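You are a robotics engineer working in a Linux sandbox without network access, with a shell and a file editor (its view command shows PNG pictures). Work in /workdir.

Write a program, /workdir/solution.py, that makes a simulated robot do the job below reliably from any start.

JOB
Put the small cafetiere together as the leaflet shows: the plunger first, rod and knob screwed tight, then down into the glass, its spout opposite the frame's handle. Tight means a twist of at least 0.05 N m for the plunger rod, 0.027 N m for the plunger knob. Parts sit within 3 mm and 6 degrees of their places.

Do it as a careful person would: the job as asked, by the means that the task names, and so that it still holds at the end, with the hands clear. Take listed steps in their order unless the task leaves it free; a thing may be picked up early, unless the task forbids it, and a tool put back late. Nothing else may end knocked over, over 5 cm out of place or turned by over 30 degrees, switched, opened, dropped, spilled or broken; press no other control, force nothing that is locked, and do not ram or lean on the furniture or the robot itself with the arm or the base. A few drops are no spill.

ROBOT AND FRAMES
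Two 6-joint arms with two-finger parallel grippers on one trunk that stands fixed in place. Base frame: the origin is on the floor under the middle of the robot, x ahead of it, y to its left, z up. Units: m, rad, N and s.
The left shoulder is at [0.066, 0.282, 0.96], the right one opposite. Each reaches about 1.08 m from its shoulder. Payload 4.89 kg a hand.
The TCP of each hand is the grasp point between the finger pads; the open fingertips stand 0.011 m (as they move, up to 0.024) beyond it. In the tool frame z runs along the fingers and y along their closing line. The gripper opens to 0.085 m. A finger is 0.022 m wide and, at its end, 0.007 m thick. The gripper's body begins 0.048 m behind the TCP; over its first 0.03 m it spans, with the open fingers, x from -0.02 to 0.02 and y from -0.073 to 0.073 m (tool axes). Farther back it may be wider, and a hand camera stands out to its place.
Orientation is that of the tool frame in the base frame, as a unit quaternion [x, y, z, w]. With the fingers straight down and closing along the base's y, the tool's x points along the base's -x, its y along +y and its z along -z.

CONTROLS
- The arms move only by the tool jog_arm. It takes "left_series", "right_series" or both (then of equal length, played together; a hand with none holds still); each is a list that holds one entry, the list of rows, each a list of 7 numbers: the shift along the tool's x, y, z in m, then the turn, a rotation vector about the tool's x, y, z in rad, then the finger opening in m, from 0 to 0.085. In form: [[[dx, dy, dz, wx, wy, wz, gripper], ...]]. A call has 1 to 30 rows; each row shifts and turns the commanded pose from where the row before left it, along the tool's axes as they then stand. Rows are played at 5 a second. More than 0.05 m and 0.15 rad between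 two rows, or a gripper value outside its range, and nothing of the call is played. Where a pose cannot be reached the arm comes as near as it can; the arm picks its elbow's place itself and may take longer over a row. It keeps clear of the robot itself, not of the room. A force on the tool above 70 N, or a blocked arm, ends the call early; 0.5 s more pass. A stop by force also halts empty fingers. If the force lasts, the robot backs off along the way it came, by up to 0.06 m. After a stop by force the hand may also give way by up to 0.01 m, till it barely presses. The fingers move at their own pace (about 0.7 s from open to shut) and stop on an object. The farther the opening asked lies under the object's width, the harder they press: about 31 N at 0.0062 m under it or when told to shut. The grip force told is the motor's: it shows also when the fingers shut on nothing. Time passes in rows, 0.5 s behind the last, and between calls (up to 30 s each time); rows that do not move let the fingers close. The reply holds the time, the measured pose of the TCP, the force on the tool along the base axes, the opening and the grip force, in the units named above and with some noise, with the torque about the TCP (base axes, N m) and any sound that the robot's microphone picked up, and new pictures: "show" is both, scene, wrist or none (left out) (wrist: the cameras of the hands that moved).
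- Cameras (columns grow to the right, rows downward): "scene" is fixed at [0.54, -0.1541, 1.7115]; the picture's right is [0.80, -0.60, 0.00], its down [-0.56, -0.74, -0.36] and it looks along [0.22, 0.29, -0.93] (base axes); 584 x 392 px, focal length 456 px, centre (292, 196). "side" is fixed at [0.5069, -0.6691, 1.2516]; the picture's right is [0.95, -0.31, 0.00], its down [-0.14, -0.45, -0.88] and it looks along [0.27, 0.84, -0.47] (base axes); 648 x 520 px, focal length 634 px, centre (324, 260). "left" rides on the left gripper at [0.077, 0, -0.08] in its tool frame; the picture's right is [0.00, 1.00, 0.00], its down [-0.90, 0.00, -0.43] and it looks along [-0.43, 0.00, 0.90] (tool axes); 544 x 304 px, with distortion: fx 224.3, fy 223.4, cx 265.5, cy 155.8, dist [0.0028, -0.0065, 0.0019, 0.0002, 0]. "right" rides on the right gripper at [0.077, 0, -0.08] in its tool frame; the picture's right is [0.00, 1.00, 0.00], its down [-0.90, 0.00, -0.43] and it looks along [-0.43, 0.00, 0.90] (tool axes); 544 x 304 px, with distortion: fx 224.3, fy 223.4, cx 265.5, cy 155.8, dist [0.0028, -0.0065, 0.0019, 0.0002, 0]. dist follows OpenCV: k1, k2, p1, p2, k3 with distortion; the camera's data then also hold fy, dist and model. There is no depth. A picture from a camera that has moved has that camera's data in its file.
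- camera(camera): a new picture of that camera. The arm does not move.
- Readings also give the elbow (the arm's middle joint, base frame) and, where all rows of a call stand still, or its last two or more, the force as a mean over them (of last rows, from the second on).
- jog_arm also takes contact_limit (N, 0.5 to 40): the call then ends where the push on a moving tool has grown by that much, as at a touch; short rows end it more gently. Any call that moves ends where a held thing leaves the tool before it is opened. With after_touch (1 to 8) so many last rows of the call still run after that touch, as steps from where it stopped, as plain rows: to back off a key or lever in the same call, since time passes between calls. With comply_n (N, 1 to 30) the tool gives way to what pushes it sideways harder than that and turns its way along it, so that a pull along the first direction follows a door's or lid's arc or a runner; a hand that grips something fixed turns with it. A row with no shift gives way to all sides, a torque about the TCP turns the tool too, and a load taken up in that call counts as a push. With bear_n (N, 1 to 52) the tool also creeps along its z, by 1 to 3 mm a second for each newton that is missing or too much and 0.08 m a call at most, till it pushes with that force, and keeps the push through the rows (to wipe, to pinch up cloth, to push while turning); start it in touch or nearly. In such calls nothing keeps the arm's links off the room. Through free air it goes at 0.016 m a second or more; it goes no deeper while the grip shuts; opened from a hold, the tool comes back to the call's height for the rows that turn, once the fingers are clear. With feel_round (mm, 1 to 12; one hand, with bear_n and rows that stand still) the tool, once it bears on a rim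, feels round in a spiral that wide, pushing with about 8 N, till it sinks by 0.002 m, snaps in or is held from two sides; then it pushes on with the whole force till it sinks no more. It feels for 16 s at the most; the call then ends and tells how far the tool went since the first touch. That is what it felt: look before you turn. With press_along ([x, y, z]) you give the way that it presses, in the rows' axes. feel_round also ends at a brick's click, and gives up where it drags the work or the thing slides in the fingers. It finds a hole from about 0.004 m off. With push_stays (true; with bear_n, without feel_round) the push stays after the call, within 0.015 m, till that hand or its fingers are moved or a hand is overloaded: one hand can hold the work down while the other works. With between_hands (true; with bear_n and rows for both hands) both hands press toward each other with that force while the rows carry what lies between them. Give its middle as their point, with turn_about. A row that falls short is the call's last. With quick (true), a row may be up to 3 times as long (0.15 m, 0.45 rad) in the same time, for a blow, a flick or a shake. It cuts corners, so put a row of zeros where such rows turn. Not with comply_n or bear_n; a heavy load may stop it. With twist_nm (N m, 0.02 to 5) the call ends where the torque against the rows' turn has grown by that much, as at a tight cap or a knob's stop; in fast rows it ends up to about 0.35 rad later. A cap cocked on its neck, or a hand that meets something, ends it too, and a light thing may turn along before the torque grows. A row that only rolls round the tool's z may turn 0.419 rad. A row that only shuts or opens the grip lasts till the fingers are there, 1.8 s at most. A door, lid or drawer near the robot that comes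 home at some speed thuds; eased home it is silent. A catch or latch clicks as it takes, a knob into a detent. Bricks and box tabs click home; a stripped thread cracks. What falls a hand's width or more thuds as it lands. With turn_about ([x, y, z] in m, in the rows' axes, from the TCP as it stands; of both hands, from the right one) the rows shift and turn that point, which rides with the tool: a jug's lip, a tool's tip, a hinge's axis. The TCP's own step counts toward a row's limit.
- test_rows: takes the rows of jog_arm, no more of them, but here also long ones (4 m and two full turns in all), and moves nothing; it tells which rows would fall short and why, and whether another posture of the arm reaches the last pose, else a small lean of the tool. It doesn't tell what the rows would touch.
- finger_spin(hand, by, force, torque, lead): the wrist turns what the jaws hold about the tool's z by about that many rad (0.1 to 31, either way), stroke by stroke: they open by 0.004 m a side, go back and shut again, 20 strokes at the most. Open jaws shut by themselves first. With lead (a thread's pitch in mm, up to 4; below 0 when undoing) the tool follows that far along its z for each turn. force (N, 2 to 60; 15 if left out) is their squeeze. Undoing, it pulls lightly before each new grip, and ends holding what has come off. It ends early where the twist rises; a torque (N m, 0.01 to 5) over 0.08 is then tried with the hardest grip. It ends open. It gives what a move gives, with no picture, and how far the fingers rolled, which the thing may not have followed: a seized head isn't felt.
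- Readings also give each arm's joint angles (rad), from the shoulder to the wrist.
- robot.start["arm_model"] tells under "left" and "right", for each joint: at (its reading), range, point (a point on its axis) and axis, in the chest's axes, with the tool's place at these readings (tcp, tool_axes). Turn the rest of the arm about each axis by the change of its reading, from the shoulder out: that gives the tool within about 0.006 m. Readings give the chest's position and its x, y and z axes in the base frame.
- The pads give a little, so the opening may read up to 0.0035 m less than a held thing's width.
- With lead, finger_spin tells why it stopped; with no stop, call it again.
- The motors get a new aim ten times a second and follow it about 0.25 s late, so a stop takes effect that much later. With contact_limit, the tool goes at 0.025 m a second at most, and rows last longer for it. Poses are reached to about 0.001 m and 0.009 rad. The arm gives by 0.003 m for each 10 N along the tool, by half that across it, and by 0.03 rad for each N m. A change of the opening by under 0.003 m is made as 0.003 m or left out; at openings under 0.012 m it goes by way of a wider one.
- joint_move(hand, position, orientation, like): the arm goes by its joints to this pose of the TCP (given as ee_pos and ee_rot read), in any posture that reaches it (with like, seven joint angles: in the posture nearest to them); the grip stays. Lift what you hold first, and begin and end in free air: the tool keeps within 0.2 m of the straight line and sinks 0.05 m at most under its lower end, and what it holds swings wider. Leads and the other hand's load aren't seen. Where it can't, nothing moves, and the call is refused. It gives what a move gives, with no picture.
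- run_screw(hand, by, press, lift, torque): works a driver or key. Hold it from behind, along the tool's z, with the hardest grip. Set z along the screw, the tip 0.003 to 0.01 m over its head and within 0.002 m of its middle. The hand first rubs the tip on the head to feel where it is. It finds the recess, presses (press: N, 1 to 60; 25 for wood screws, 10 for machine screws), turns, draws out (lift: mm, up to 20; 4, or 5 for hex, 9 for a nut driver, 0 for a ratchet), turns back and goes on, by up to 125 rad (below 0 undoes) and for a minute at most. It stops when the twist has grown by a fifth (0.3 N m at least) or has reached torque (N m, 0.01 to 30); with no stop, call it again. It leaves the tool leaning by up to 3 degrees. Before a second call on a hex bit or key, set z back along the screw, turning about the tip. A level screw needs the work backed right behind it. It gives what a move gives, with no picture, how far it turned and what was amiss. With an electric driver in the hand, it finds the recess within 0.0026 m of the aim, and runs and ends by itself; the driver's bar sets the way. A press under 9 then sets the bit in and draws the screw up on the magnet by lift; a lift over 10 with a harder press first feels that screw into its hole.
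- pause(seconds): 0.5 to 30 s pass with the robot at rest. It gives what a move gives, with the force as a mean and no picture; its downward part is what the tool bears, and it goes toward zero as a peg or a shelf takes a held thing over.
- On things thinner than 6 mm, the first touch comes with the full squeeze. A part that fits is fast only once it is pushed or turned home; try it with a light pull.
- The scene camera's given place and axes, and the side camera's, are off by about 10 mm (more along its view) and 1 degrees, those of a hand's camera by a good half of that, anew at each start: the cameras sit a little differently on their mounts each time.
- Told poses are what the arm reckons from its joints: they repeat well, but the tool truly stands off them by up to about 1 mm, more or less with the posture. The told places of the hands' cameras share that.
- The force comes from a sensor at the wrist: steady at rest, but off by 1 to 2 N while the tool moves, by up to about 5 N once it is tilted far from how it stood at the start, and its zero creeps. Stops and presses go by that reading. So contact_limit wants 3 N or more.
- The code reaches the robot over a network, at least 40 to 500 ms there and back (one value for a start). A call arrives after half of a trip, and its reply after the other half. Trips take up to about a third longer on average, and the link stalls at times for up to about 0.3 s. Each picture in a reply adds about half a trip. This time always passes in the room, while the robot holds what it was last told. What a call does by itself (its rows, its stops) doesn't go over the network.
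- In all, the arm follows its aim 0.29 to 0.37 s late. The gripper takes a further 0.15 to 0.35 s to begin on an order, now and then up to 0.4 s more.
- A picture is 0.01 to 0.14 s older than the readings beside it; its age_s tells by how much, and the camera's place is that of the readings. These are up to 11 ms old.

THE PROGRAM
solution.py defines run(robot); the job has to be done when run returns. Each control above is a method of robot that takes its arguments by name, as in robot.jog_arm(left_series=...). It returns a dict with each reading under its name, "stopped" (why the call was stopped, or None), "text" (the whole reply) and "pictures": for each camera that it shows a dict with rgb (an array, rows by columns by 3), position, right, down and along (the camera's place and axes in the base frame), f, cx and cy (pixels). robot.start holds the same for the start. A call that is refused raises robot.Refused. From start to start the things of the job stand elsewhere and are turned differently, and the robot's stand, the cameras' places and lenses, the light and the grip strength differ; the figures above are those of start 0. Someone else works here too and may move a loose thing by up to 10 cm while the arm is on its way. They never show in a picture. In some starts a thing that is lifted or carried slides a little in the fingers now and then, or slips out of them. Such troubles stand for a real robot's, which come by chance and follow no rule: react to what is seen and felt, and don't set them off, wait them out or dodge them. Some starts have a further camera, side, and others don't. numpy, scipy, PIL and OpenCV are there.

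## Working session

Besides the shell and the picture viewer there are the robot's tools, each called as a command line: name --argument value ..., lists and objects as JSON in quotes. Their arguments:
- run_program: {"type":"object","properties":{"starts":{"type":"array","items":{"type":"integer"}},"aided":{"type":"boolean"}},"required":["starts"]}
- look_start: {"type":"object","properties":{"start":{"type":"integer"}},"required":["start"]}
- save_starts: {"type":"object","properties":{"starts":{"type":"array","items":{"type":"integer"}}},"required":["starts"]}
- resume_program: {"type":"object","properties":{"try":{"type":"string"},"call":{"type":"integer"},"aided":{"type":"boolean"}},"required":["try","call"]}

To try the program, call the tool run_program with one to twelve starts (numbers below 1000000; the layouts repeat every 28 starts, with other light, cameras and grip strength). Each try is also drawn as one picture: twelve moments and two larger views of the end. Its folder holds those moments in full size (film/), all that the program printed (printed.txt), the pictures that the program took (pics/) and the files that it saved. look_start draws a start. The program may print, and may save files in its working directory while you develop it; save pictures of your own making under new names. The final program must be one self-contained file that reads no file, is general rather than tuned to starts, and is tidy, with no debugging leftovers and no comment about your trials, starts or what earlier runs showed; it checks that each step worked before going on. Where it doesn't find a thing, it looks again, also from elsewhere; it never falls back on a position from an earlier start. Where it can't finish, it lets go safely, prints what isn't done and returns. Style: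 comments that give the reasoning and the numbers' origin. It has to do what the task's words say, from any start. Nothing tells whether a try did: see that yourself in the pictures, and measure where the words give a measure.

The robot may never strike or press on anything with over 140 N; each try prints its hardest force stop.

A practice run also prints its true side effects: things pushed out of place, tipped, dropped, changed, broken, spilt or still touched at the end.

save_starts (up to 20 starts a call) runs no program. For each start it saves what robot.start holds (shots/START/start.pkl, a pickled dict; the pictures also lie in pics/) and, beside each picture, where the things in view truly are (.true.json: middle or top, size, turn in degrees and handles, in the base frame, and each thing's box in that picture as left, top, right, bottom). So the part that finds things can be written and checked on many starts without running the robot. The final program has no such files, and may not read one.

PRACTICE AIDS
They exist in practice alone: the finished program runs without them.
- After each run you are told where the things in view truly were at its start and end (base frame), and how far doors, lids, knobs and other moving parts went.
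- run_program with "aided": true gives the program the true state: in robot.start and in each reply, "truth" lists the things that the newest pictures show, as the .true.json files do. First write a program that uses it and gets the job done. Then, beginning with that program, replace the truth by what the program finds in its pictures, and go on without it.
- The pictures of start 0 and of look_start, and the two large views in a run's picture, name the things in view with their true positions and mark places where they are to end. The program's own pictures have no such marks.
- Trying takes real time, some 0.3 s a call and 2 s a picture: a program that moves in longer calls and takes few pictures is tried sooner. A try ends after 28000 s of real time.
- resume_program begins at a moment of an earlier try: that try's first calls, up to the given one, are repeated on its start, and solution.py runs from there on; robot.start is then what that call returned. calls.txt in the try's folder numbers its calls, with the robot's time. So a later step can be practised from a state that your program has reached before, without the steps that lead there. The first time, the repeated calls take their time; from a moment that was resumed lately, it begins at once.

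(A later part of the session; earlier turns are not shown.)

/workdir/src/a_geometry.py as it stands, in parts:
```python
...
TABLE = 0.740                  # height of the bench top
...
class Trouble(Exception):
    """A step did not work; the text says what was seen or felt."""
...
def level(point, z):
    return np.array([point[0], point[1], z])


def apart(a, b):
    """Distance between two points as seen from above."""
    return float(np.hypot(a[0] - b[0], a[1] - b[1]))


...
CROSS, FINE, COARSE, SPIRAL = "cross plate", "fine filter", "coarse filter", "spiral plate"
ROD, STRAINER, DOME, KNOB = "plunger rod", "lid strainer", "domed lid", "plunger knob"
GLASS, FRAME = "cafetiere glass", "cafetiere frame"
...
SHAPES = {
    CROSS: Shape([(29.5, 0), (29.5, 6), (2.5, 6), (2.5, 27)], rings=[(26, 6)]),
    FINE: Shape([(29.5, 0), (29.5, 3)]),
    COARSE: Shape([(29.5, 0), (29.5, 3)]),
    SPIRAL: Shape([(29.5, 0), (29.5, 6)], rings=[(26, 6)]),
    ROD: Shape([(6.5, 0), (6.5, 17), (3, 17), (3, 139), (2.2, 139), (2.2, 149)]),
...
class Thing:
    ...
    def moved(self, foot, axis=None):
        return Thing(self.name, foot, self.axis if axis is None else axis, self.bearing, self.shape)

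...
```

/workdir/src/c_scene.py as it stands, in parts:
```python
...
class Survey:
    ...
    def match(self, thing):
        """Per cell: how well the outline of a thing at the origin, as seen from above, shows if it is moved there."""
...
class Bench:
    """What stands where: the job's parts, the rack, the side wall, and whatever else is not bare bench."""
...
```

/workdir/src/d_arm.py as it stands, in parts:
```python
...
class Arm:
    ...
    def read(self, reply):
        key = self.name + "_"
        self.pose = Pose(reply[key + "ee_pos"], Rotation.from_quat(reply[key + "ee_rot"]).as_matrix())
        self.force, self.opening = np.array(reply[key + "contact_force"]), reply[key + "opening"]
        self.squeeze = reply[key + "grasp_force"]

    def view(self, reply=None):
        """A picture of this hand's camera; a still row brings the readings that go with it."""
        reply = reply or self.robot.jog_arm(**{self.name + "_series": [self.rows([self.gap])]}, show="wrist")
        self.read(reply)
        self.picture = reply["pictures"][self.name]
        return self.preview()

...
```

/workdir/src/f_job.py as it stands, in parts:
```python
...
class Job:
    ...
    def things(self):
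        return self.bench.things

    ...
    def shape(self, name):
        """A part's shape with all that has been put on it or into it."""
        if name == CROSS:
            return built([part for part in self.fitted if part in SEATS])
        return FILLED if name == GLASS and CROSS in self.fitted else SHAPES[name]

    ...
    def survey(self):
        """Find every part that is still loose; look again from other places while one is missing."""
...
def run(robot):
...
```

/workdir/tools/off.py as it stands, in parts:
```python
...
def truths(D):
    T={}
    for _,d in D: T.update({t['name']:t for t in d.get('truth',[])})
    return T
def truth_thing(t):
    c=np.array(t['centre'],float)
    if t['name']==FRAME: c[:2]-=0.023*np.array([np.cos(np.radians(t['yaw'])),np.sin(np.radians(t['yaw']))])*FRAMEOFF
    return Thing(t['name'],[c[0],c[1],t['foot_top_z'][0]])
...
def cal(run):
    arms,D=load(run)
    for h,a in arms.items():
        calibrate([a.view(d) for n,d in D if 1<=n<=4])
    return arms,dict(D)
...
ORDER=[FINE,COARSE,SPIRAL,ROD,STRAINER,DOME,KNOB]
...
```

```bash
cd /workdir; grep -h "TROUBLE\|] survey" runs/024_start164/log.txt | cut -c1-400; for r in runs/02[0234]_*; do grep -H "TROUBLE" $r/log.txt | cut -c1-130; done | head -80
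```

```text
[4 t10 w59] survey [] fine filtr[ 0.5 -0.2  0. ]0.60 coarse fit[-0.3 -0.3  0. ]0.74 cafetieref[-0.1 -0.1  0. ]0.50 plunger ko[ 0.2 -0.5  0. ]0.72 lid straie[-0.1 -1.   0. ]0.47 cross plae[-0.5 -0.5  0. ]0.48 spiral plt[ 0.1 -0.7  0. ]0.46 plunger rd[-0.2 -0.1  0. ]0.44 domed lid[ 0.1 -0.3  0. ]0.69 cafetiereg[-0.5 -0.6  0. ]0.37
[17 t46 w177] TROUBLE the left hand did not get where it was sent (stopped in row 6 (left hand): the held thing left the tool; the commanded pose is now the measured one)
[22 t61 w237] survey [] fine filtr[ 0.5 -0.2  0. ]0.60 coarse fit[-0.3 -0.3  0. ]0.73 cafetieref[-0.  -0.3  0. ]0.49 plunger ko[ 0.2 -0.7  0. ]0.75 lid straie[-0.1 -1.2  0. ]0.45 cross plae[-0.2 -0.7  0. ]0.48 spiral plt[-0.3 -0.3  0. ]0.42 plunger rd[-0.3 -0.   0. ]0.45 domed lid[ 0.2 -0.2  0. ]0.71 cafetiereg[-0.7 -0.6  0. ]0.36
[56 t139 w527] TROUBLE the right hand did not get where it was sent (stopped in row 7 (right hand): the held thing left the tool; the commanded pose is now the measured one)
[61 t156 w626] survey ['cross plate'] coarse fit[-0.4  0.   0. ]0.73 cafetieref[-0.3 -0.3  0. ]0.50 plunger ko[ 0.1 -0.3  0. ]0.65 lid straie[-0.1 -1.   0. ]0.44 spiral plt[-0.5 -0.4  0. ]0.45 plunger rd[-0.7  0.7  0. ]0.44 domed lid[-0.1 -0.2  0. ]0.72 cafetiereg[-0.9 -0.1  0. ]0.36 fine filtr[-0.8 -0.4  5.6]0.60
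[65 t196 w813] survey ['cross plate'] coarse fit[-0.5 -0.3  0. ]0.72 cafetieref[-0.1 -0.2  0. ]0.44 plunger ko[ 0.2 -0.3  0. ]0.74 lid straie[ 0.1 -0.8  0. ]0.45 spiral plt[ 0. -1.  0.]0.40 plunger rd[-0.  -0.7  0. ]0.42 domed lid[ 0.  -0.1  0. ]0.71 cafetiereg[ 0.5 -0.6  0. ]0.38 fine filtr[-0.6 -0.2  5.2]0.61
[69 t235 w1000] survey ['cross plate'] coarse fit[-0.4 -0.5  0. ]0.66 cafetieref[-0.  -0.9  0. ]0.43 plunger ko[-0.  -0.4  0. ]0.76 lid straie[ 0.4 -1.1  0. ]0.40 spiral plt[-78.2 277.9 -28. ]0.46 plunger rd[-1.9 -0.1  0. ]0.45 domed lid[ 0.2 -0.4  0. ]0.67 cafetiereg[-0.2 -0.3  0. ]0.32 fine filtr[-0.8 -0.6  5.4]0.59
[81 t287 w1170] TROUBLE the left hand did not get where it was sent (stopped in row 3 (left hand): the held thing left the tool; the commanded pose is now the measured one)
[86 t303 w1258] survey [] coarse fit[-0.2 -0.2  0. ]0.73 cafetieref[-0.2 -0.3  0. ]0.49 plunger ko[-0.1 -0.6  0. ]0.70 lid straie[-0.3 -1.1  0. ]0.46 cross plae[ 352.4 -135.     0. ]0.25 spiral plt[ 0.1 -0.3  0. ]0.43 plunger rd[-0.9  0.4  0. ]0.48 domed lid[ 0.  -0.3  0. ]0.70 cafetiereg[-0.8 -0.7  0. ]0.37 fine filtr[-0.7 -0.7  5.4]0.63
[86 t303 w1281] TROUBLE no hand can get at the fine filter
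[92 t352 w1445] survey ['cross plate'] fine filtr[-0.4 -0.5  1. ]0.49 coarse fit[-0.5 -0.3  0. ]0.72 cafetieref[-0.3 -0.1  0. ]0.48 plunger ko[ 0.2 -0.6  0. ]0.71 lid straie[-0.1 -1.1  0. ]0.47 spiral plt[-0.  -0.5  0. ]0.44 plunger rd[-1.1  0.2  0. ]0.42 domed lid[ 0.  -0.4  0. ]0.70 cafetiereg[ 0.1 -0.2  0. ]0.36
[96 t385 w1551] survey ['cross plate'] fine filtr[-0.4 -0.2  1. ]0.45 coarse fit[-0.2 -0.4  0. ]0.73 cafetieref[-0.1 -0.1  0. ]0.45 plunger ko[ 0.1 -0.3  0. ]0.71 lid straie[ 0.2 -0.6  0. ]0.47 spiral plt[ 0.3 -0.8  0. ]0.42 plunger rd[-0.5 -0.   0. ]0.43 domed lid[ 0.1 -0.3  0. ]0.71 cafetiereg[ 0.8 -0.4  0. ]0.36
[100 t418 w1677] survey ['cross plate'] fine filtr[-0.5 -1.   5.5]0.56 coarse fit[-0.5 -0.6  0. ]0.68 cafetieref[ 0.  -1.1  0. ]0.41 plunger ko[ 0.2 -0.8  0. ]0.76 lid straie[ 0.6 -1.4  0. ]0.41 spiral plt[-81.  276.7 -28. ]0.47 plunger rd[-1.9 -0.   0. ]0.44 domed lid[ 0.1 -0.6  0. ]0.68 cafetiereg[ 0.8 -0.2  0. ]0.31
[100 t418 w1699] TROUBLE no hand can get at the fine filter
[106 t465 w1856] survey ['cross plate'] fine filtr[-0.3 -0.3  1. ]0.50 coarse fit[-0.3 -0.4  0. ]0.73 cafetieref[-0.1 -0.1  0. ]0.50 plunger ko[ 0.2 -0.5  0. ]0.73 lid straie[-0.  -0.7  0. ]0.49 spiral plt[-0.3 -0.5  0. ]0.47 plunger rd[-0.7  0.2  0. ]0.49 domed lid[ 0.1 -0.3  0. ]0.73 cafetiereg[ 0.  -0.3  0. ]0.38
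[110 t498 w1969] survey ['cross plate'] fine filtr[-0.3 -0.3  1. ]0.48 coarse fit[-0.4 -0.4  0. ]0.72 cafetieref[-0.3 -0.1  0. ]0.44 plunger ko[ 0.1 -0.4  0. ]0.72 lid straie[-0.  -0.8  0. ]0.46 spiral plt[ 0.2 -1.2  0. ]0.41 plunger rd[-0.7 -0.1  0. ]0.46 domed lid[-0.1 -0.3  0. ]0.71 cafetiereg[ 0.6 -0.5  0. ]0.36
[114 t531 w2112] survey ['cross plate'] fine filtr[-0.6 -0.3  5.2]0.55 coarse fit[-0.5 -0.5  0. ]0.69 cafetieref[-0.  -0.7  0. ]0.42 plunger ko[-0.1 -0.2  0. ]0.75 lid straie[ 0.3 -0.7  0. ]0.41 spiral plt[-81.2 277.5 -28. ]0.46 plunger rd[-1.8  0.2  0. ]0.42 domed lid[-0.2 -0.4  0. ]0.68 cafetiereg[-0.3 -0.1  0. ]0.34
[114 t531 w2136] TROUBLE no hand can get at the fine filter
runs/020_start101/log.txt:[213 t466 w1820] TROUBLE the right hand did not get where it was sent (stopped in row 7 (right hand): th
runs/020_start101/log.txt:[221 t496 w1908] TROUBLE the domed lid is not where it was
runs/020_start101/log.txt:[231 t531 w1999] TROUBLE the domed lid is not where it was
runs/020_start101/log.txt:[241 t568 w2095] TROUBLE the domed lid is not where it was
runs/020_start101/log.txt:[249 t602 w2187] TROUBLE the domed lid is not where it was
runs/020_start104/log.txt:[22 t69 w235] TROUBLE the domed lid is not where it was
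runs/020_start104/log.txt:[147 t298 w1097] TROUBLE the plunger rod is not in its place
runs/020_start104/log.txt:[371 t842 w3576] TROUBLE the right hand did not get where it was sent (None)
runs/020_start104/log.txt:[396 t908 w3829] TROUBLE the left hand did not get where it was sent (stopped in row 4 (left hand): the 
runs/020_start108/log.txt:[12 t54 w191] TROUBLE cannot find the plunger rod
runs/020_start108/log.txt:[24 t115 w374] TROUBLE cannot find the plunger rod
runs/020_start108/log.txt:[36 t175 w560] TROUBLE cannot find the plunger rod
runs/020_start108/log.txt:[48 t242 w782] TROUBLE cannot find the plunger rod
runs/020_start108/log.txt:[60 t304 w980] TROUBLE cannot find the plunger rod
runs/020_start110/log.txt:[456 t1029 w5008] TROUBLE the spout does not come opposite the handle
runs/020_start86/log.txt:[112 t202 w721] TROUBLE the right hand did not get where it was sent (stopped in row 5 (right hand): the 
runs/020_start88/log.txt:[182 t304 w1385] TROUBLE the plunger rod does not go on
runs/020_start88/log.txt:[198 t374 w1645] TROUBLE cannot find the cross plate, the plunger rod
runs/020_start88/log.txt:[212 t454 w1882] TROUBLE cannot find the cross plate, the plunger rod
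runs/020_start88/log.txt:[226 t539 w2130] TROUBLE cannot find the cross plate, the plunger rod
runs/020_start88/log.txt:[240 t622 w2370] TROUBLE cannot find the cross plate, the plunger rod
runs/020_start89/log.txt:[9 t36 w115] TROUBLE the cross plate is not where it was
runs/020_start89/log.txt:[26 t85 w247] TROUBLE the left hand did not get where it was sent (stopped in row 4 (left hand): the held
runs/020_start89/log.txt:[216 t499 w1869] TROUBLE the right hand did not get where it was sent (stopped in row 4 (right hand): the
runs/020_start89/log.txt:[234 t548 w2006] TROUBLE the right hand did not get where it was sent (stopped in row 7 (right hand): the
runs/020_start98/log.txt:[200 t329 w1570] TROUBLE the plunger rod does not go on
runs/020_start98/log.txt:[216 t398 w1843] TROUBLE cannot find the cross plate, the plunger rod
runs/020_start98/log.txt:[230 t481 w2099] TROUBLE cannot find the cross plate
runs/020_start98/log.txt:[244 t563 w2351] TROUBLE cannot find the cross plate
runs/020_start98/log.txt:[258 t642 w2606] TROUBLE cannot find the cross plate, the plunger rod
runs/022_start142/log.txt:[166 t394 w1872] TROUBLE the plunger rod turns without getting tight
runs/022_start142/log.txt:[393 t946 w4701] TROUBLE the cafetiere frame is not where it was
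runs/022_start145/log.txt:[9 t46 w134] TROUBLE the cross plate is not where it was
runs/022_start145/log.txt:[88 t218 w819] TROUBLE the left hand did not get where it was sent (stopped in row 4 (left hand): the he
runs/022_start145/log.txt:[236 t573 w2370] TROUBLE the right hand did not get where it was sent (stopped in row 4 (right hand): th
runs/023_start152/log.txt:[9 t40 w185] TROUBLE the cross plate is not where it was
runs/023_start155/log.txt:[9 t38 w183] TROUBLE the cross plate is not where it was
runs/023_start156/log.txt:[149 t318 w1298] TROUBLE the plunger rod turns without getting tight
runs/023_start157/log.txt:[159 t367 w1431] TROUBLE the plunger rod turns without getting tight
runs/023_start157/log.txt:[198 t477 w1787] TROUBLE the plunger rod turns without getting tight
runs/023_start157/log.txt:[288 t673 w2621] TROUBLE the right hand did not get where it was sent (stopped in row 5 (right hand): th
runs/023_start158/log.txt:[9 t52 w279] TROUBLE the cross plate is not where it was
runs/023_start158/log.txt:[162 t443 w1685] TROUBLE the plunger knob is not where it was
runs/023_start158/log.txt:[265 t671 w2637] TROUBLE the domed lid slipped out of the fingers
runs/023_start160/log.txt:[343 t765 w3733] TROUBLE the left hand did not get where it was sent (stopped in row 6 (left hand): the 
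runs/023_start160/log.txt:[356 t816 w3924] TROUBLE cannot find the cafetiere glass
runs/023_start160/log.txt:[370 t879 w4125] TROUBLE cannot find the cafetiere glass
runs/023_start160/log.txt:[384 t939 w4319] TROUBLE cannot find the cafetiere glass
runs/023_start160/log.txt:[398 t999 w4509] TROUBLE cannot find the cafetiere glass
runs/023_start162/log.txt:[179 t383 w1481] TROUBLE the plunger rod turns without getting tight
runs/023_start162/log.txt:[288 t608 w2333] TROUBLE the plunger knob is not where it was
runs/023_start162/log.txt:[323 t690 w2693] TROUBLE the cafetiere glass is not where it was
runs/023_start163/log.txt:[80 t154 w549] TROUBLE the right hand did not get where it was sent (stopped in row 5 (right hand): the 
runs/023_start163/log.txt:[379 t799 w3716] TROUBLE the left hand did not get where it was sent (stopped in row 7 (left hand): the 
runs/023_start163/log.txt:[403 t886 w4010] TROUBLE the cafetiere glass is not where it was
runs/023_start163/log.txt:[427 t966 w4267] TROUBLE the cafetiere glass is not where it was
runs/023_start163/log.txt:[451 t1045 w4500] TROUBLE the cafetiere glass is not where it was
runs/023_start163/log.txt:[475 t1124 w4751] TROUBLE the cafetiere glass is not where it was
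runs/024_start164/log.txt:[17 t46 w177] TROUBLE the left hand did not get where it was sent (stopped in row 6 (left hand): the hel
runs/024_start164/log.txt:[56 t139 w527] TROUBLE the right hand did not get where it was sent (stopped in row 7 (right hand): the 
runs/024_start164/log.txt:[81 t287 w1170] TROUBLE the left hand did not get where it was sent (stopped in row 3 (left hand): the h
runs/024_start164/log.txt:[86 t303 w1281] TROUBLE no hand can get at the fine filter
runs/024_start164/log.txt:[100 t418 w1699] TROUBLE no hand can get at the fine filter
runs/024_start164/log.txt:[114 t531 w2136] TROUBLE no hand can get at the fine filter
runs/024_start165/log.txt:[345 t723 w3947] TROUBLE the glass slipped out of the fingers
runs/024_start166/log.txt:[185 t394 w1827] TROUBLE the fingers shut to 0.0000 m at the lid strainer, which is 0.0187 m wide
runs/024_start166/log.txt:[371 t811 w4244] TROUBLE the glass slipped out of the fingers
runs/024_start167/log.txt:[373 t778 w4070] TROUBLE the glass slipped out of the fingers
runs/024_start168/log.txt:[195 t402 w1853] TROUBLE the lid strainer is not where it was
runs/024_start168/log.txt:[230 t496 w2220] TROUBLE the lid strainer is not in its place
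runs/024_start169/log.txt:[224 t530 w2412] TROUBLE the right hand did not get where it was sent (stopped in row 4 (right hand): th
runs/024_start169/log.txt:[241 t592 w2610] TROUBLE the right hand did not get where it was sent (stopped in row 4 (right hand): th
runs/024_start169/log.txt:[393 t1003 w5108] TROUBLE the glass slipped out of the fingers
runs/024_start170/log.txt:[349 t729 w4016] TROUBLE the glass slipped out of the fingers
runs/024_start171/log.txt:[352 t781 w4451] TROUBLE the glass slipped out of the fingers
runs/024_start172/log.txt:[154 t278 w1149] TROUBLE the spiral plate does not go on
runs/024_start173/log.txt:[349 t850 w4500] TROUBLE the glass slipped out of the fingers
runs/024_start174/log.txt:[329 t760 w4104] TROUBLE the glass slipped out of the fingers
```

```bash
cd /workdir; cat > dev/y2.py <<'EOF'
# replay of the first re-survey after each real trouble: memory = truth at the step's start, fallen part under the hand
exec(open('/workdir/tools/off.py').read())
ALL=ORDER+[CROSS,GLASS]
def one(run):
    L=open(run+'/log.txt').read().splitlines(); cases=[]; step=None; take=None; hand=None; tr=None; mem=4
    for l in L:
        m=re.match(r'\[(\d+) [^]]*\] +(.*)',l)
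        if not m: continue
        n,t=int(m[1]),m[2]
        if t.startswith('STEP'): step=t; take=None; mem=n
        if t.startswith('take'): take=[p for p in SHAPES if t[5:].startswith(p)][0]
        if t.startswith('shift'): step+=' shift'
        if (p:=re.search(r' p\[([^]]*)\]',t)) and not tr: hand=eval(p[1])
        if t.startswith('TROUBLE'): tr=t
        if t.startswith('survey') and tr: cases.append((n,mem,step,take,hand,tr)); tr=None
    if not cases: return
    arms,D=cal(run)
    for n,mem,step,take,hand,tr in cases:
        if 'cannot find' in tr or not all(k in D and len(D[k]['pictures'])==2 for k in range(n-3,n+1)): continue
        T0=truths([(k,d) for k,d in D.items() if k<=mem]); T=truths([(k,d) for k,d in D.items() if k<=n])
        def fit_(T):
            c=np.array(T[CROSS]['centre']); tt_={p:truth_thing(T[p]) for p in SHAPES}
            F=[p for p in ORDER if apart(T[p]['centre'],c)<0.006 and T[p]['foot_top_z'][0]>=T[CROSS]['foot_top_z'][0]]
            if apart(c,tt_[GLASS].foot)<0.01: F.append(CROSS)
            if apart(tt_[FRAME].foot,tt_[GLASS].foot)<0.01: F.append(GLASS)
            return F,tt_
        F0,t0=fit_(T0); F,t1=fit_(T)
        names=['lay the','fine','coarse','spiral','put the plunger rod','screw the plunger rod','strainer','domed','put the plunger knob','screw the plunger knob','lower the','set the']
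        k=[i for i,x in enumerate(names) if x in step][0]; F0=ALL[:[0,0,1,2,3,4,4,5,6,7,7,8][k]]
        unsure=None if k in (0,5,9) else ALL[len(F0)]
        views=[[arms[h].view(D[k]) for k in range(n-3,n+1)] for h in arms]
        job=Job.__new__(Job); job.arms=list(arms.values()); job.fitted=list(F0); job.unsure=unsure; job.bench=b=Bench(); b.bare=1
        if ROD in F0: b.hole=truth_thing(truths([(k,d) for k,d in D.items() if k<=4])[ROD]).foot
        for p in SHAPES:
            if p not in F0 or p in (GLASS,) or p==CROSS and CROSS not in F0:
                t=t0[p].moved(t0[p].foot); t.shape=job.shape(p)
                if p in (GLASS,FRAME): t.bearing=np.radians(T0[p]['yaw']+180*(p==GLASS))
                b.things[p]=t
        if ('left the tool' in tr or 'held' in tr or 'slipped' in tr) and take and take!=GLASS: b.things[take]=b.things[take].moved(level(np.array(hand),TABLE))
        cnt=[0]; notes=[]
        def tour(nudge):
            cnt[0]+=1
            if cnt[0]>1: raise Trouble('second tour')
            return views
        job.tours=1; job.park=lambda a:None; job.tour=tour; job.note=lambda *a:notes.append(a); job.bearings=lambda:None
        job.err=lambda t:f'({apart(t.foot,t1[t.name].foot)*1e3:.0f})'
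        try: job.survey(); ok=job.fitted==F and all(apart(t.foot,t1[p].foot)<0.008 for p,t in b.things.items())
        except Trouble as e: ok=False
        print(run[5:],n,step[5:30],'|',tr[8:40],'|','ok' if ok else ('BAD',job.fitted==F,[x for x in notes if x[0]=='survey']),flush=True)
if __name__=='__main__':
    from multiprocessing import Pool
    Pool(2).map(one,sys.argv[1:] or sorted(glob.glob('runs/02[0234]_*')),1)
EOF
export OMP_NUM_THREADS=1; time timeout 570 python dev/y2.py runs/024_start164 runs/024_start169 runs/024_start168 runs/024_start166 2>&1 | cut -c1-500
```

```text
024_start164 22 lay the cross plate out s | the left hand did not get where  | ok
024_start169 229 put the domed lid on | the right hand did not get where | ok
024_start164 61 put the fine filter on | the right hand did not get where | ok
024_start169 246 put the domed lid on | the right hand did not get where | ok
024_start169 398 set the glass into the fr | the glass slipped out of the fin | ok
024_start164 86 put the fine filter on | the left hand did not get where  | ok
024_start168 200 put the lid strainer on | the lid strainer is not where it | ok
024_start164 92 put the fine filter on | no hand can get at the fine filt | ok
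024_start168 235 put the lid strainer on | the lid strainer is not in its p | ok
024_start164 106 put the fine filter on | no hand can get at the fine filt | ok
024_start166 190 put the lid strainer on | the fingers shut to 0.0000 m at  | ok
024_start166 376 set the glass into the fr | the glass slipped out of the fin | ok
real	2m17.156s
user	4m9.160s
sys	0m2.313s
```

```bash
cd /workdir; export OMP_NUM_THREADS=1; cp -r src /tmp/src_pre_tidy; (nohup python dev/y2.py runs/020_* runs/022_* runs/023_* runs/024_start17* runs/024_start165 runs/024_start167 > /tmp/y2.txt 2>&1; nohup python dev/y1.py > /tmp/y1.txt 2>&1) > /dev/null 2>&1 &
sleep 1; cat src/a_geometry.py
```

```text
"""Put the small cafetiere together as its leaflet shows.

The leaflet's order: cross plate, fine filter, coarse filter, spiral plate, rod
(screwed tight), lid strainer, domed lid, knob (screwed tight); the plunger down
into the glass; the glass into the frame, its spout opposite the handle.

Only the two hand cameras are used. Every part is a solid of revolution, so one
routine finds them all: it draws the part's outline into the pictures and slides
it onto the edges there. Lengths are in m, angles in rad, forces in N.
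"""
import copy
import functools
import itertools

import cv2
import numpy as np
from scipy import ndimage
from scipy.spatial.transform import Rotation

UP = np.array([0.0, 0.0, 1.0])
TABLE = 0.740                  # height of the bench top
BOARD = TABLE + 0.018          # the drying rack's board
PEGS = TABLE + 0.028           # underside of a disc on one of the rack's pegs
HOLE = TABLE + 0.004           # foot of the rod in its hole in the board


class Trouble(Exception):
    """A step did not work; the text says what was seen or felt."""


def turn(vector):
    return Rotation.from_rotvec(vector).as_matrix()


def rotvec(matrix):
    return Rotation.from_matrix(matrix).as_rotvec()


def wrap(angle):
    return (angle + np.pi) % (2 * np.pi) - np.pi


def unit(vector):
    return vector / np.linalg.norm(vector, axis=-1, keepdims=True)


def tipped(axis):
    """The shortest rotation that takes the vertical to this axis."""
    side = np.cross(UP, axis)
    return turn(side / max(np.linalg.norm(side), 1e-9) * np.arccos(np.clip(axis[2], -1, 1)))


def level(point, z):
    return np.array([point[0], point[1], z])


def apart(a, b):
    """Distance between two points as seen from above."""
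    return float(np.hypot(a[0] - b[0], a[1] - b[1]))


# ---------------------------------------------------------------- the parts

class Shape:
    """A solid of revolution, given in mm as measured in close-up pictures.

    profile: (radius, height) from the foot to the top. rings: further circles
    that show from above. hollow: one sees through it, so nothing is hidden.
    """

    def __init__(self, profile, rings=(), hollow=False):
        self.profile = np.array([(0, profile[0][1]), *profile, (0, profile[-1][1])]) / 1000
        self.rings = np.array(rings).reshape(-1, 2) / 1000
        self.hollow = hollow
        self.radius, self.height = self.profile.max(axis=0)

    def outline(self, eye, step):
        """Points and tangents of the edges that show from eye (all in the part's frame)."""
        far, bearing = np.hypot(eye[0], eye[1]), np.arctan2(eye[1], eye[0])
        points, tangents = [], []

        def circle(r, z):
            a = np.linspace(0, 2 * np.pi, max(12, int(2 * np.pi * r / step)), endpoint=False)
            c, s = np.cos(a + bearing), np.sin(a + bearing)
            return np.cos(a), np.c_[r * c, r * s, z + 0 * a], np.c_[-s, c, 0 * a]

        for before, (r, z), after in zip(self.profile, self.profile[1:], self.profile[2:]):
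            low, high = unit((r, z) - before), unit(after - (r, z))
            cos, p, t = circle(r, z)
            faces = [d[1] * (far * cos - r) - d[0] * (eye[2] - z) > 0 for d in (low, high)]
            sharp, ridge = low @ high < 0.7, low[0] * high[1] - low[1] * high[0] > 0
            # A circle shows where it is the silhouette, or a sharp corner between two faces in view.
            keep = (ridge & (faces[0] ^ faces[1])) | (sharp & (faces[0] & faces[1] | self.hollow))
            points.append(p[keep]), tangents.append(t[keep])
        for r, z in self.rings:
            _, p, t = circle(r, z)
            points.append(p), tangents.append(t)
        # Where the line of sight grazes a cylinder or cone, its side shows as a straight edge. That tells
        # nothing about the distance, so close up it gets few points, lest it outvote the circles.
        for (r0, z0), (r1, z1) in zip(self.profile, self.profile[1:]):
            count = round(np.hypot(r1 - r0, z1 - z0) / max(step, 0.005))
            cos = (r0 + (r1 - r0) * (eye[2] - z0) / (z1 - z0)) / max(far, 1e-6) if z1 > z0 else 2
            if count and abs(cos) < 1:
                for a in bearing + np.arccos(cos) * np.array([1, -1]):
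                    ends = np.array([[r * np.cos(a), r * np.sin(a), z] for r, z in ((r0, z0), (r1, z1))])
                    along = ends[1] - ends[0]
                    points.append(ends[0] + (np.arange(count)[:, None] + 0.5) / count * along)
                    tangents.append(np.tile(unit(along), (count, 1)))
        points, tangents = np.vstack(points), np.vstack(tangents)
        if self.hollow:
            return points, tangents
        rays = points[:, None] + unit(eye - points)[:, None] * np.geomspace(0.001, 0.06, 14)[:, None]
        wall = np.interp(rays[..., 2], self.profile[:, 1], self.profile[:, 0], left=0, right=0)
        seen = (np.hypot(rays[..., 0], rays[..., 1]) > wall - 0.0004).all(axis=1)
        return points[seen], tangents[seen]

    def carrying(self, part, z):
        """The shape of this one with a part slid onto it, the part's foot at height z."""
        own = self.profile[1:-1]
        cuts = [(np.interp(h, own[:, 1], own[:, 0]), h) for h in (z - 1e-5, z + part.height + 1e-5)]
        above = [cuts[1], *own[own[:, 1] > cuts[1][1]]] if cuts[1][1] < self.height else []
        profile = [*own[own[:, 1] < cuts[0][1]], cuts[0], *(part.profile[1:-1] + (0, z)), *above]
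        return Shape(np.array(profile) * 1000, np.vstack([self.rings, part.rings + (0, z)]) * 1000)

    def skin(self):
        """Points on the surface, for clearance checks and for masking it in a picture."""
        length = np.r_[0, np.cumsum(np.linalg.norm(np.diff(self.profile, axis=0), axis=1))]
        at = np.union1d(length, np.arange(0, length[-1], 0.01))
        r, z = (np.r_[np.interp(at, length, column), ring][:, None] for column, ring in zip(self.profile.T, self.rings.T))
        a = np.linspace(0, 2 * np.pi, 20, endpoint=False)
        return np.stack([r * np.cos(a), r * np.sin(a), z + 0 * a], -1).reshape(-1, 3)


CROSS, FINE, COARSE, SPIRAL = "cross plate", "fine filter", "coarse filter", "spiral plate"
ROD, STRAINER, DOME, KNOB = "plunger rod", "lid strainer", "domed lid", "plunger knob"
GLASS, FRAME = "cafetiere glass", "cafetiere frame"
DISCS = (FINE, COARSE, SPIRAL)
SHAPES = {
    CROSS: Shape([(29.5, 0), (29.5, 6), (2.5, 6), (2.5, 27)], rings=[(26, 6)]),
    FINE: Shape([(29.5, 0), (29.5, 3)]),
    COARSE: Shape([(29.5, 0), (29.5, 3)]),
    SPIRAL: Shape([(29.5, 0), (29.5, 6)], rings=[(26, 6)]),
    ROD: Shape([(6.5, 0), (6.5, 17), (3, 17), (3, 139), (2.2, 139), (2.2, 149)]),
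    STRAINER: Shape([(28.5, 0), (28.5, 12), (34.5, 12), (34.5, 13.7), (9.7, 15), (9.7, 25)], rings=[(3, 25)]),
    DOME: Shape([(35.5, 0), (35.5, 2.5), (24, 9), (11.5, 13.2), (11.5, 23)], rings=[(3, 23)]),
    KNOB: Shape([(8, 0), (12.5, 6), (12.5, 15), (9, 21), (4, 23)]),
    GLASS: Shape([(34, 0), (34, 130)], hollow=True),
    FRAME: Shape([(38, 90)], rings=[(35.5, 90), (34.5, 7)], hollow=True),      # its sides mirror the bench
}
BURR = Shape([(22, 0), (22, 24)])      # a part of the coffee mill beside the job; its dark hole looks like the knob
# The tilts at which a loose part may come to lie: level, or leaning on the rack or a peg.
TILTS = dict.fromkeys((*DISCS, CROSS, STRAINER, DOME), (0, 0.2, 0.38, 0.55))
# The frame's handle is a tube; its middle runs through these points (radius, height).
HANDLE = np.array([(46, 82.5), (62, 82.5), (71, 79), (76, 70), (74, 31), (71, 24), (63, 19.5), (46, 15)]) / 1000
HANDLE_RADIUS = 0.0055

# Height of each part's foot in the finished plunger, which stands on its cross plate.
SEATS = {FINE: 0.006, COARSE: 0.009, SPIRAL: 0.012, ROD: 0.018, STRAINER: 0.0335, DOME: 0.0485, KNOB: 0.1575}
# The glass with the plunger in it: the lid lies on its rim, the knob stands just over the lid.
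LID = 0.1325
FILLED = SHAPES[GLASS].carrying(SHAPES[DOME], LID).carrying(SHAPES[KNOB], 0.1625)
GLASS_FLOOR = 0.004            # what the plunger stands on in the glass
FRAME_FLOOR = 0.008            # what the glass stands on in the frame


def built(parts):
    """The shape of the cross plate with these parts on it."""
    return functools.reduce(lambda stack, part: stack.carrying(SHAPES[part], SEATS[part]), parts, SHAPES[CROSS])


class Thing:
    """A part and where it is: the middle of its underside, its axis, and for
    the glass and the frame the bearing of spout or handle."""

    def __init__(self, name, foot, axis=UP, bearing=None, shape=None):
        self.name, self.shape = name, shape or SHAPES[name]
        self.foot, self.axis, self.bearing = np.array(foot, float), np.array(axis, float), bearing
        self.support = 0.0     # share of its outline that was found in the pictures

    def moved(self, foot, axis=None):
        return Thing(self.name, foot, self.axis if axis is None else axis, self.bearing, self.shape)

    def facing(self, bearing):
        return Thing(self.name, self.foot, self.axis, bearing, self.shape)

    def twisted(self, twist):
        """Shifted and turned about its foot by these six numbers."""
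        bearing = None if self.bearing is None else self.bearing + twist[5]
        return Thing(self.name, self.foot + twist[:3], turn(twist[3:]) @ self.axis, bearing, self.shape)

    @property
    def handled(self):
        """Is this the frame, with its handle's bearing known?"""
        return self.name == FRAME and self.bearing is not None

    def handle(self, eye):
        """Points and tangents of the handle's two edges as they show from eye."""
        line = np.vstack([np.linspace(a, b, 1 + int(np.linalg.norm(b - a) / 0.003), endpoint=False)
                          for a, b in zip(HANDLE, HANDLE[1:])])
        line = self.foot + line @ [[np.cos(self.bearing), np.sin(self.bearing), 0], UP]
        tangents = unit(np.gradient(line, axis=0))
        sides = np.cross(tangents, unit(eye - line))
        clear = np.linalg.norm(sides, axis=1) > 0.4        # a piece that points at the eye has no edges of its own
        return np.vstack([(line + k * HANDLE_RADIUS * unit(sides))[clear] for k in (1, -1)]), np.tile(tangents[clear], (2, 1))

    @property
    def lean(self):
        """The sine of its tilt."""
        return np.hypot(*self.axis[:2])

    @property
    def top(self):
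        return self.foot[2] + (self.shape.profile @ (self.lean, self.axis[2])).max()

    @property
    def bottom(self):
        return self.foot[2] + (self.shape.profile @ (-self.lean, self.axis[2])).min()

    def columns(self):
        """Upright cylinders (x, y, radius, top) that enclose it."""
        profile = self.shape.profile
        steps = [(r, z) for r, z in profile[1:-1] if not ((profile[:, 0] >= r) & (profile[:, 1] > z)).any()]
        columns = [(*(self.foot + z * self.axis)[:2], r, self.foot[2] + z * self.axis[2] + r * self.lean) for r, z in steps]
        if self.handled:               # its feet reach out 0.048, its handle 0.084
            way = np.array([np.cos(self.bearing), np.sin(self.bearing)])
            columns += [(*self.foot[:2], 0.048, TABLE + 0.015)]
            columns += [(*(self.foot[:2] + r * way), 0.010, self.top) for r in (0.046, 0.06, 0.075)]
        return columns

    def world(self, points):
        return self.foot + np.asarray(points) @ tipped(self.axis).T


# ---------------------------------------------------------------- the gripper

def fingertip(opening):
    """How far the fingertips stand beyond the TCP: 0.011 when open, up to 0.024 as the
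    fingers swing shut on their links, which are 0.0575 long."""
    return float(np.sqrt(0.0575 ** 2 - (opening / 2 - 0.00565) ** 2) - 0.0331)


def pad_edges(opening):
    """Points and tangents (tool frame) of the edges of both finger pads that the hand's camera sees."""
    near, far = 0.00905, -0.01045      # the pad's two sides; these sizes were measured in the hands' pictures
    y0, y1, z1 = opening / 2, opening / 2 + 0.00817, fingertip(opening)
    z0 = z1 - 0.0351
    lines = [((near, y0, z1), (near, y1, z1), 5), ((near, y0, z1), (far, y0, z1), 8), ((far, y0, z1), (far, y0, z0), 14),
             ((near, y1, z1), (near, y1, z0), 8), ((near, y0 + 0.002, z0), (near, y1, z0), 4)]
    points = np.vstack([np.linspace(a, b, n + 4)[2:-2] for a, b, n in lines])
    tangents = np.vstack([np.tile(unit(np.subtract(b, a)), (n, 1)) for a, b, n in lines])
    return tuple(np.vstack([a, a * (1, -1, 1)]) for a in (points, tangents))


def gripper_blocks(opening):
    """The hand as tapering blocks, each by its 8 corners in the tool frame; the fingers come first.
    The sizes are the robot's data, completed from pictures of the hand."""
    gap, tip = opening / 2, fingertip(opening)
    knuckle = np.interp(opening, [0, 0.06, 0.085], [0.063, 0.072, 0.078])

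    def block(*ends):
        return np.array([[[(x, y, z) for y in ys] for x in xs] for z, xs, ys in ends])

    pad, wide = (-0.011, 0.011), (-0.02, 0.02)
    finger = [block((tip, pad, (gap, gap + 0.007)), (tip - 0.006, pad, (gap, gap + 0.007))),
              block((tip - 0.006, pad, (gap, gap + 0.014)), (tip - 0.038, pad, (gap, gap + 0.015))),
              block((tip - 0.038, (-0.018, 0.018), (gap, gap + 0.026)), (-0.055, wide, (0.012, knuckle)))]
    boxes = [(-0.048, -0.055, wide, (-0.04, 0.04)), (-0.055, -0.095, wide, (-knuckle, knuckle)),
             (-0.095, -0.19, (-0.038, 0.038), (-0.038, 0.038)),
             (-0.085, -0.125, (0.04, 0.10), (-0.015, 0.015)),           # camera and its bracket
             (-0.085, -0.125, (-0.058, -0.032), (-0.018, 0.018))]       # box on the other side
    return (finger + [b * (1, -1, 1) for b in finger]
            + [block((z0, xs, ys), (z1, xs, ys)) for z0, z1, xs, ys in boxes])
```

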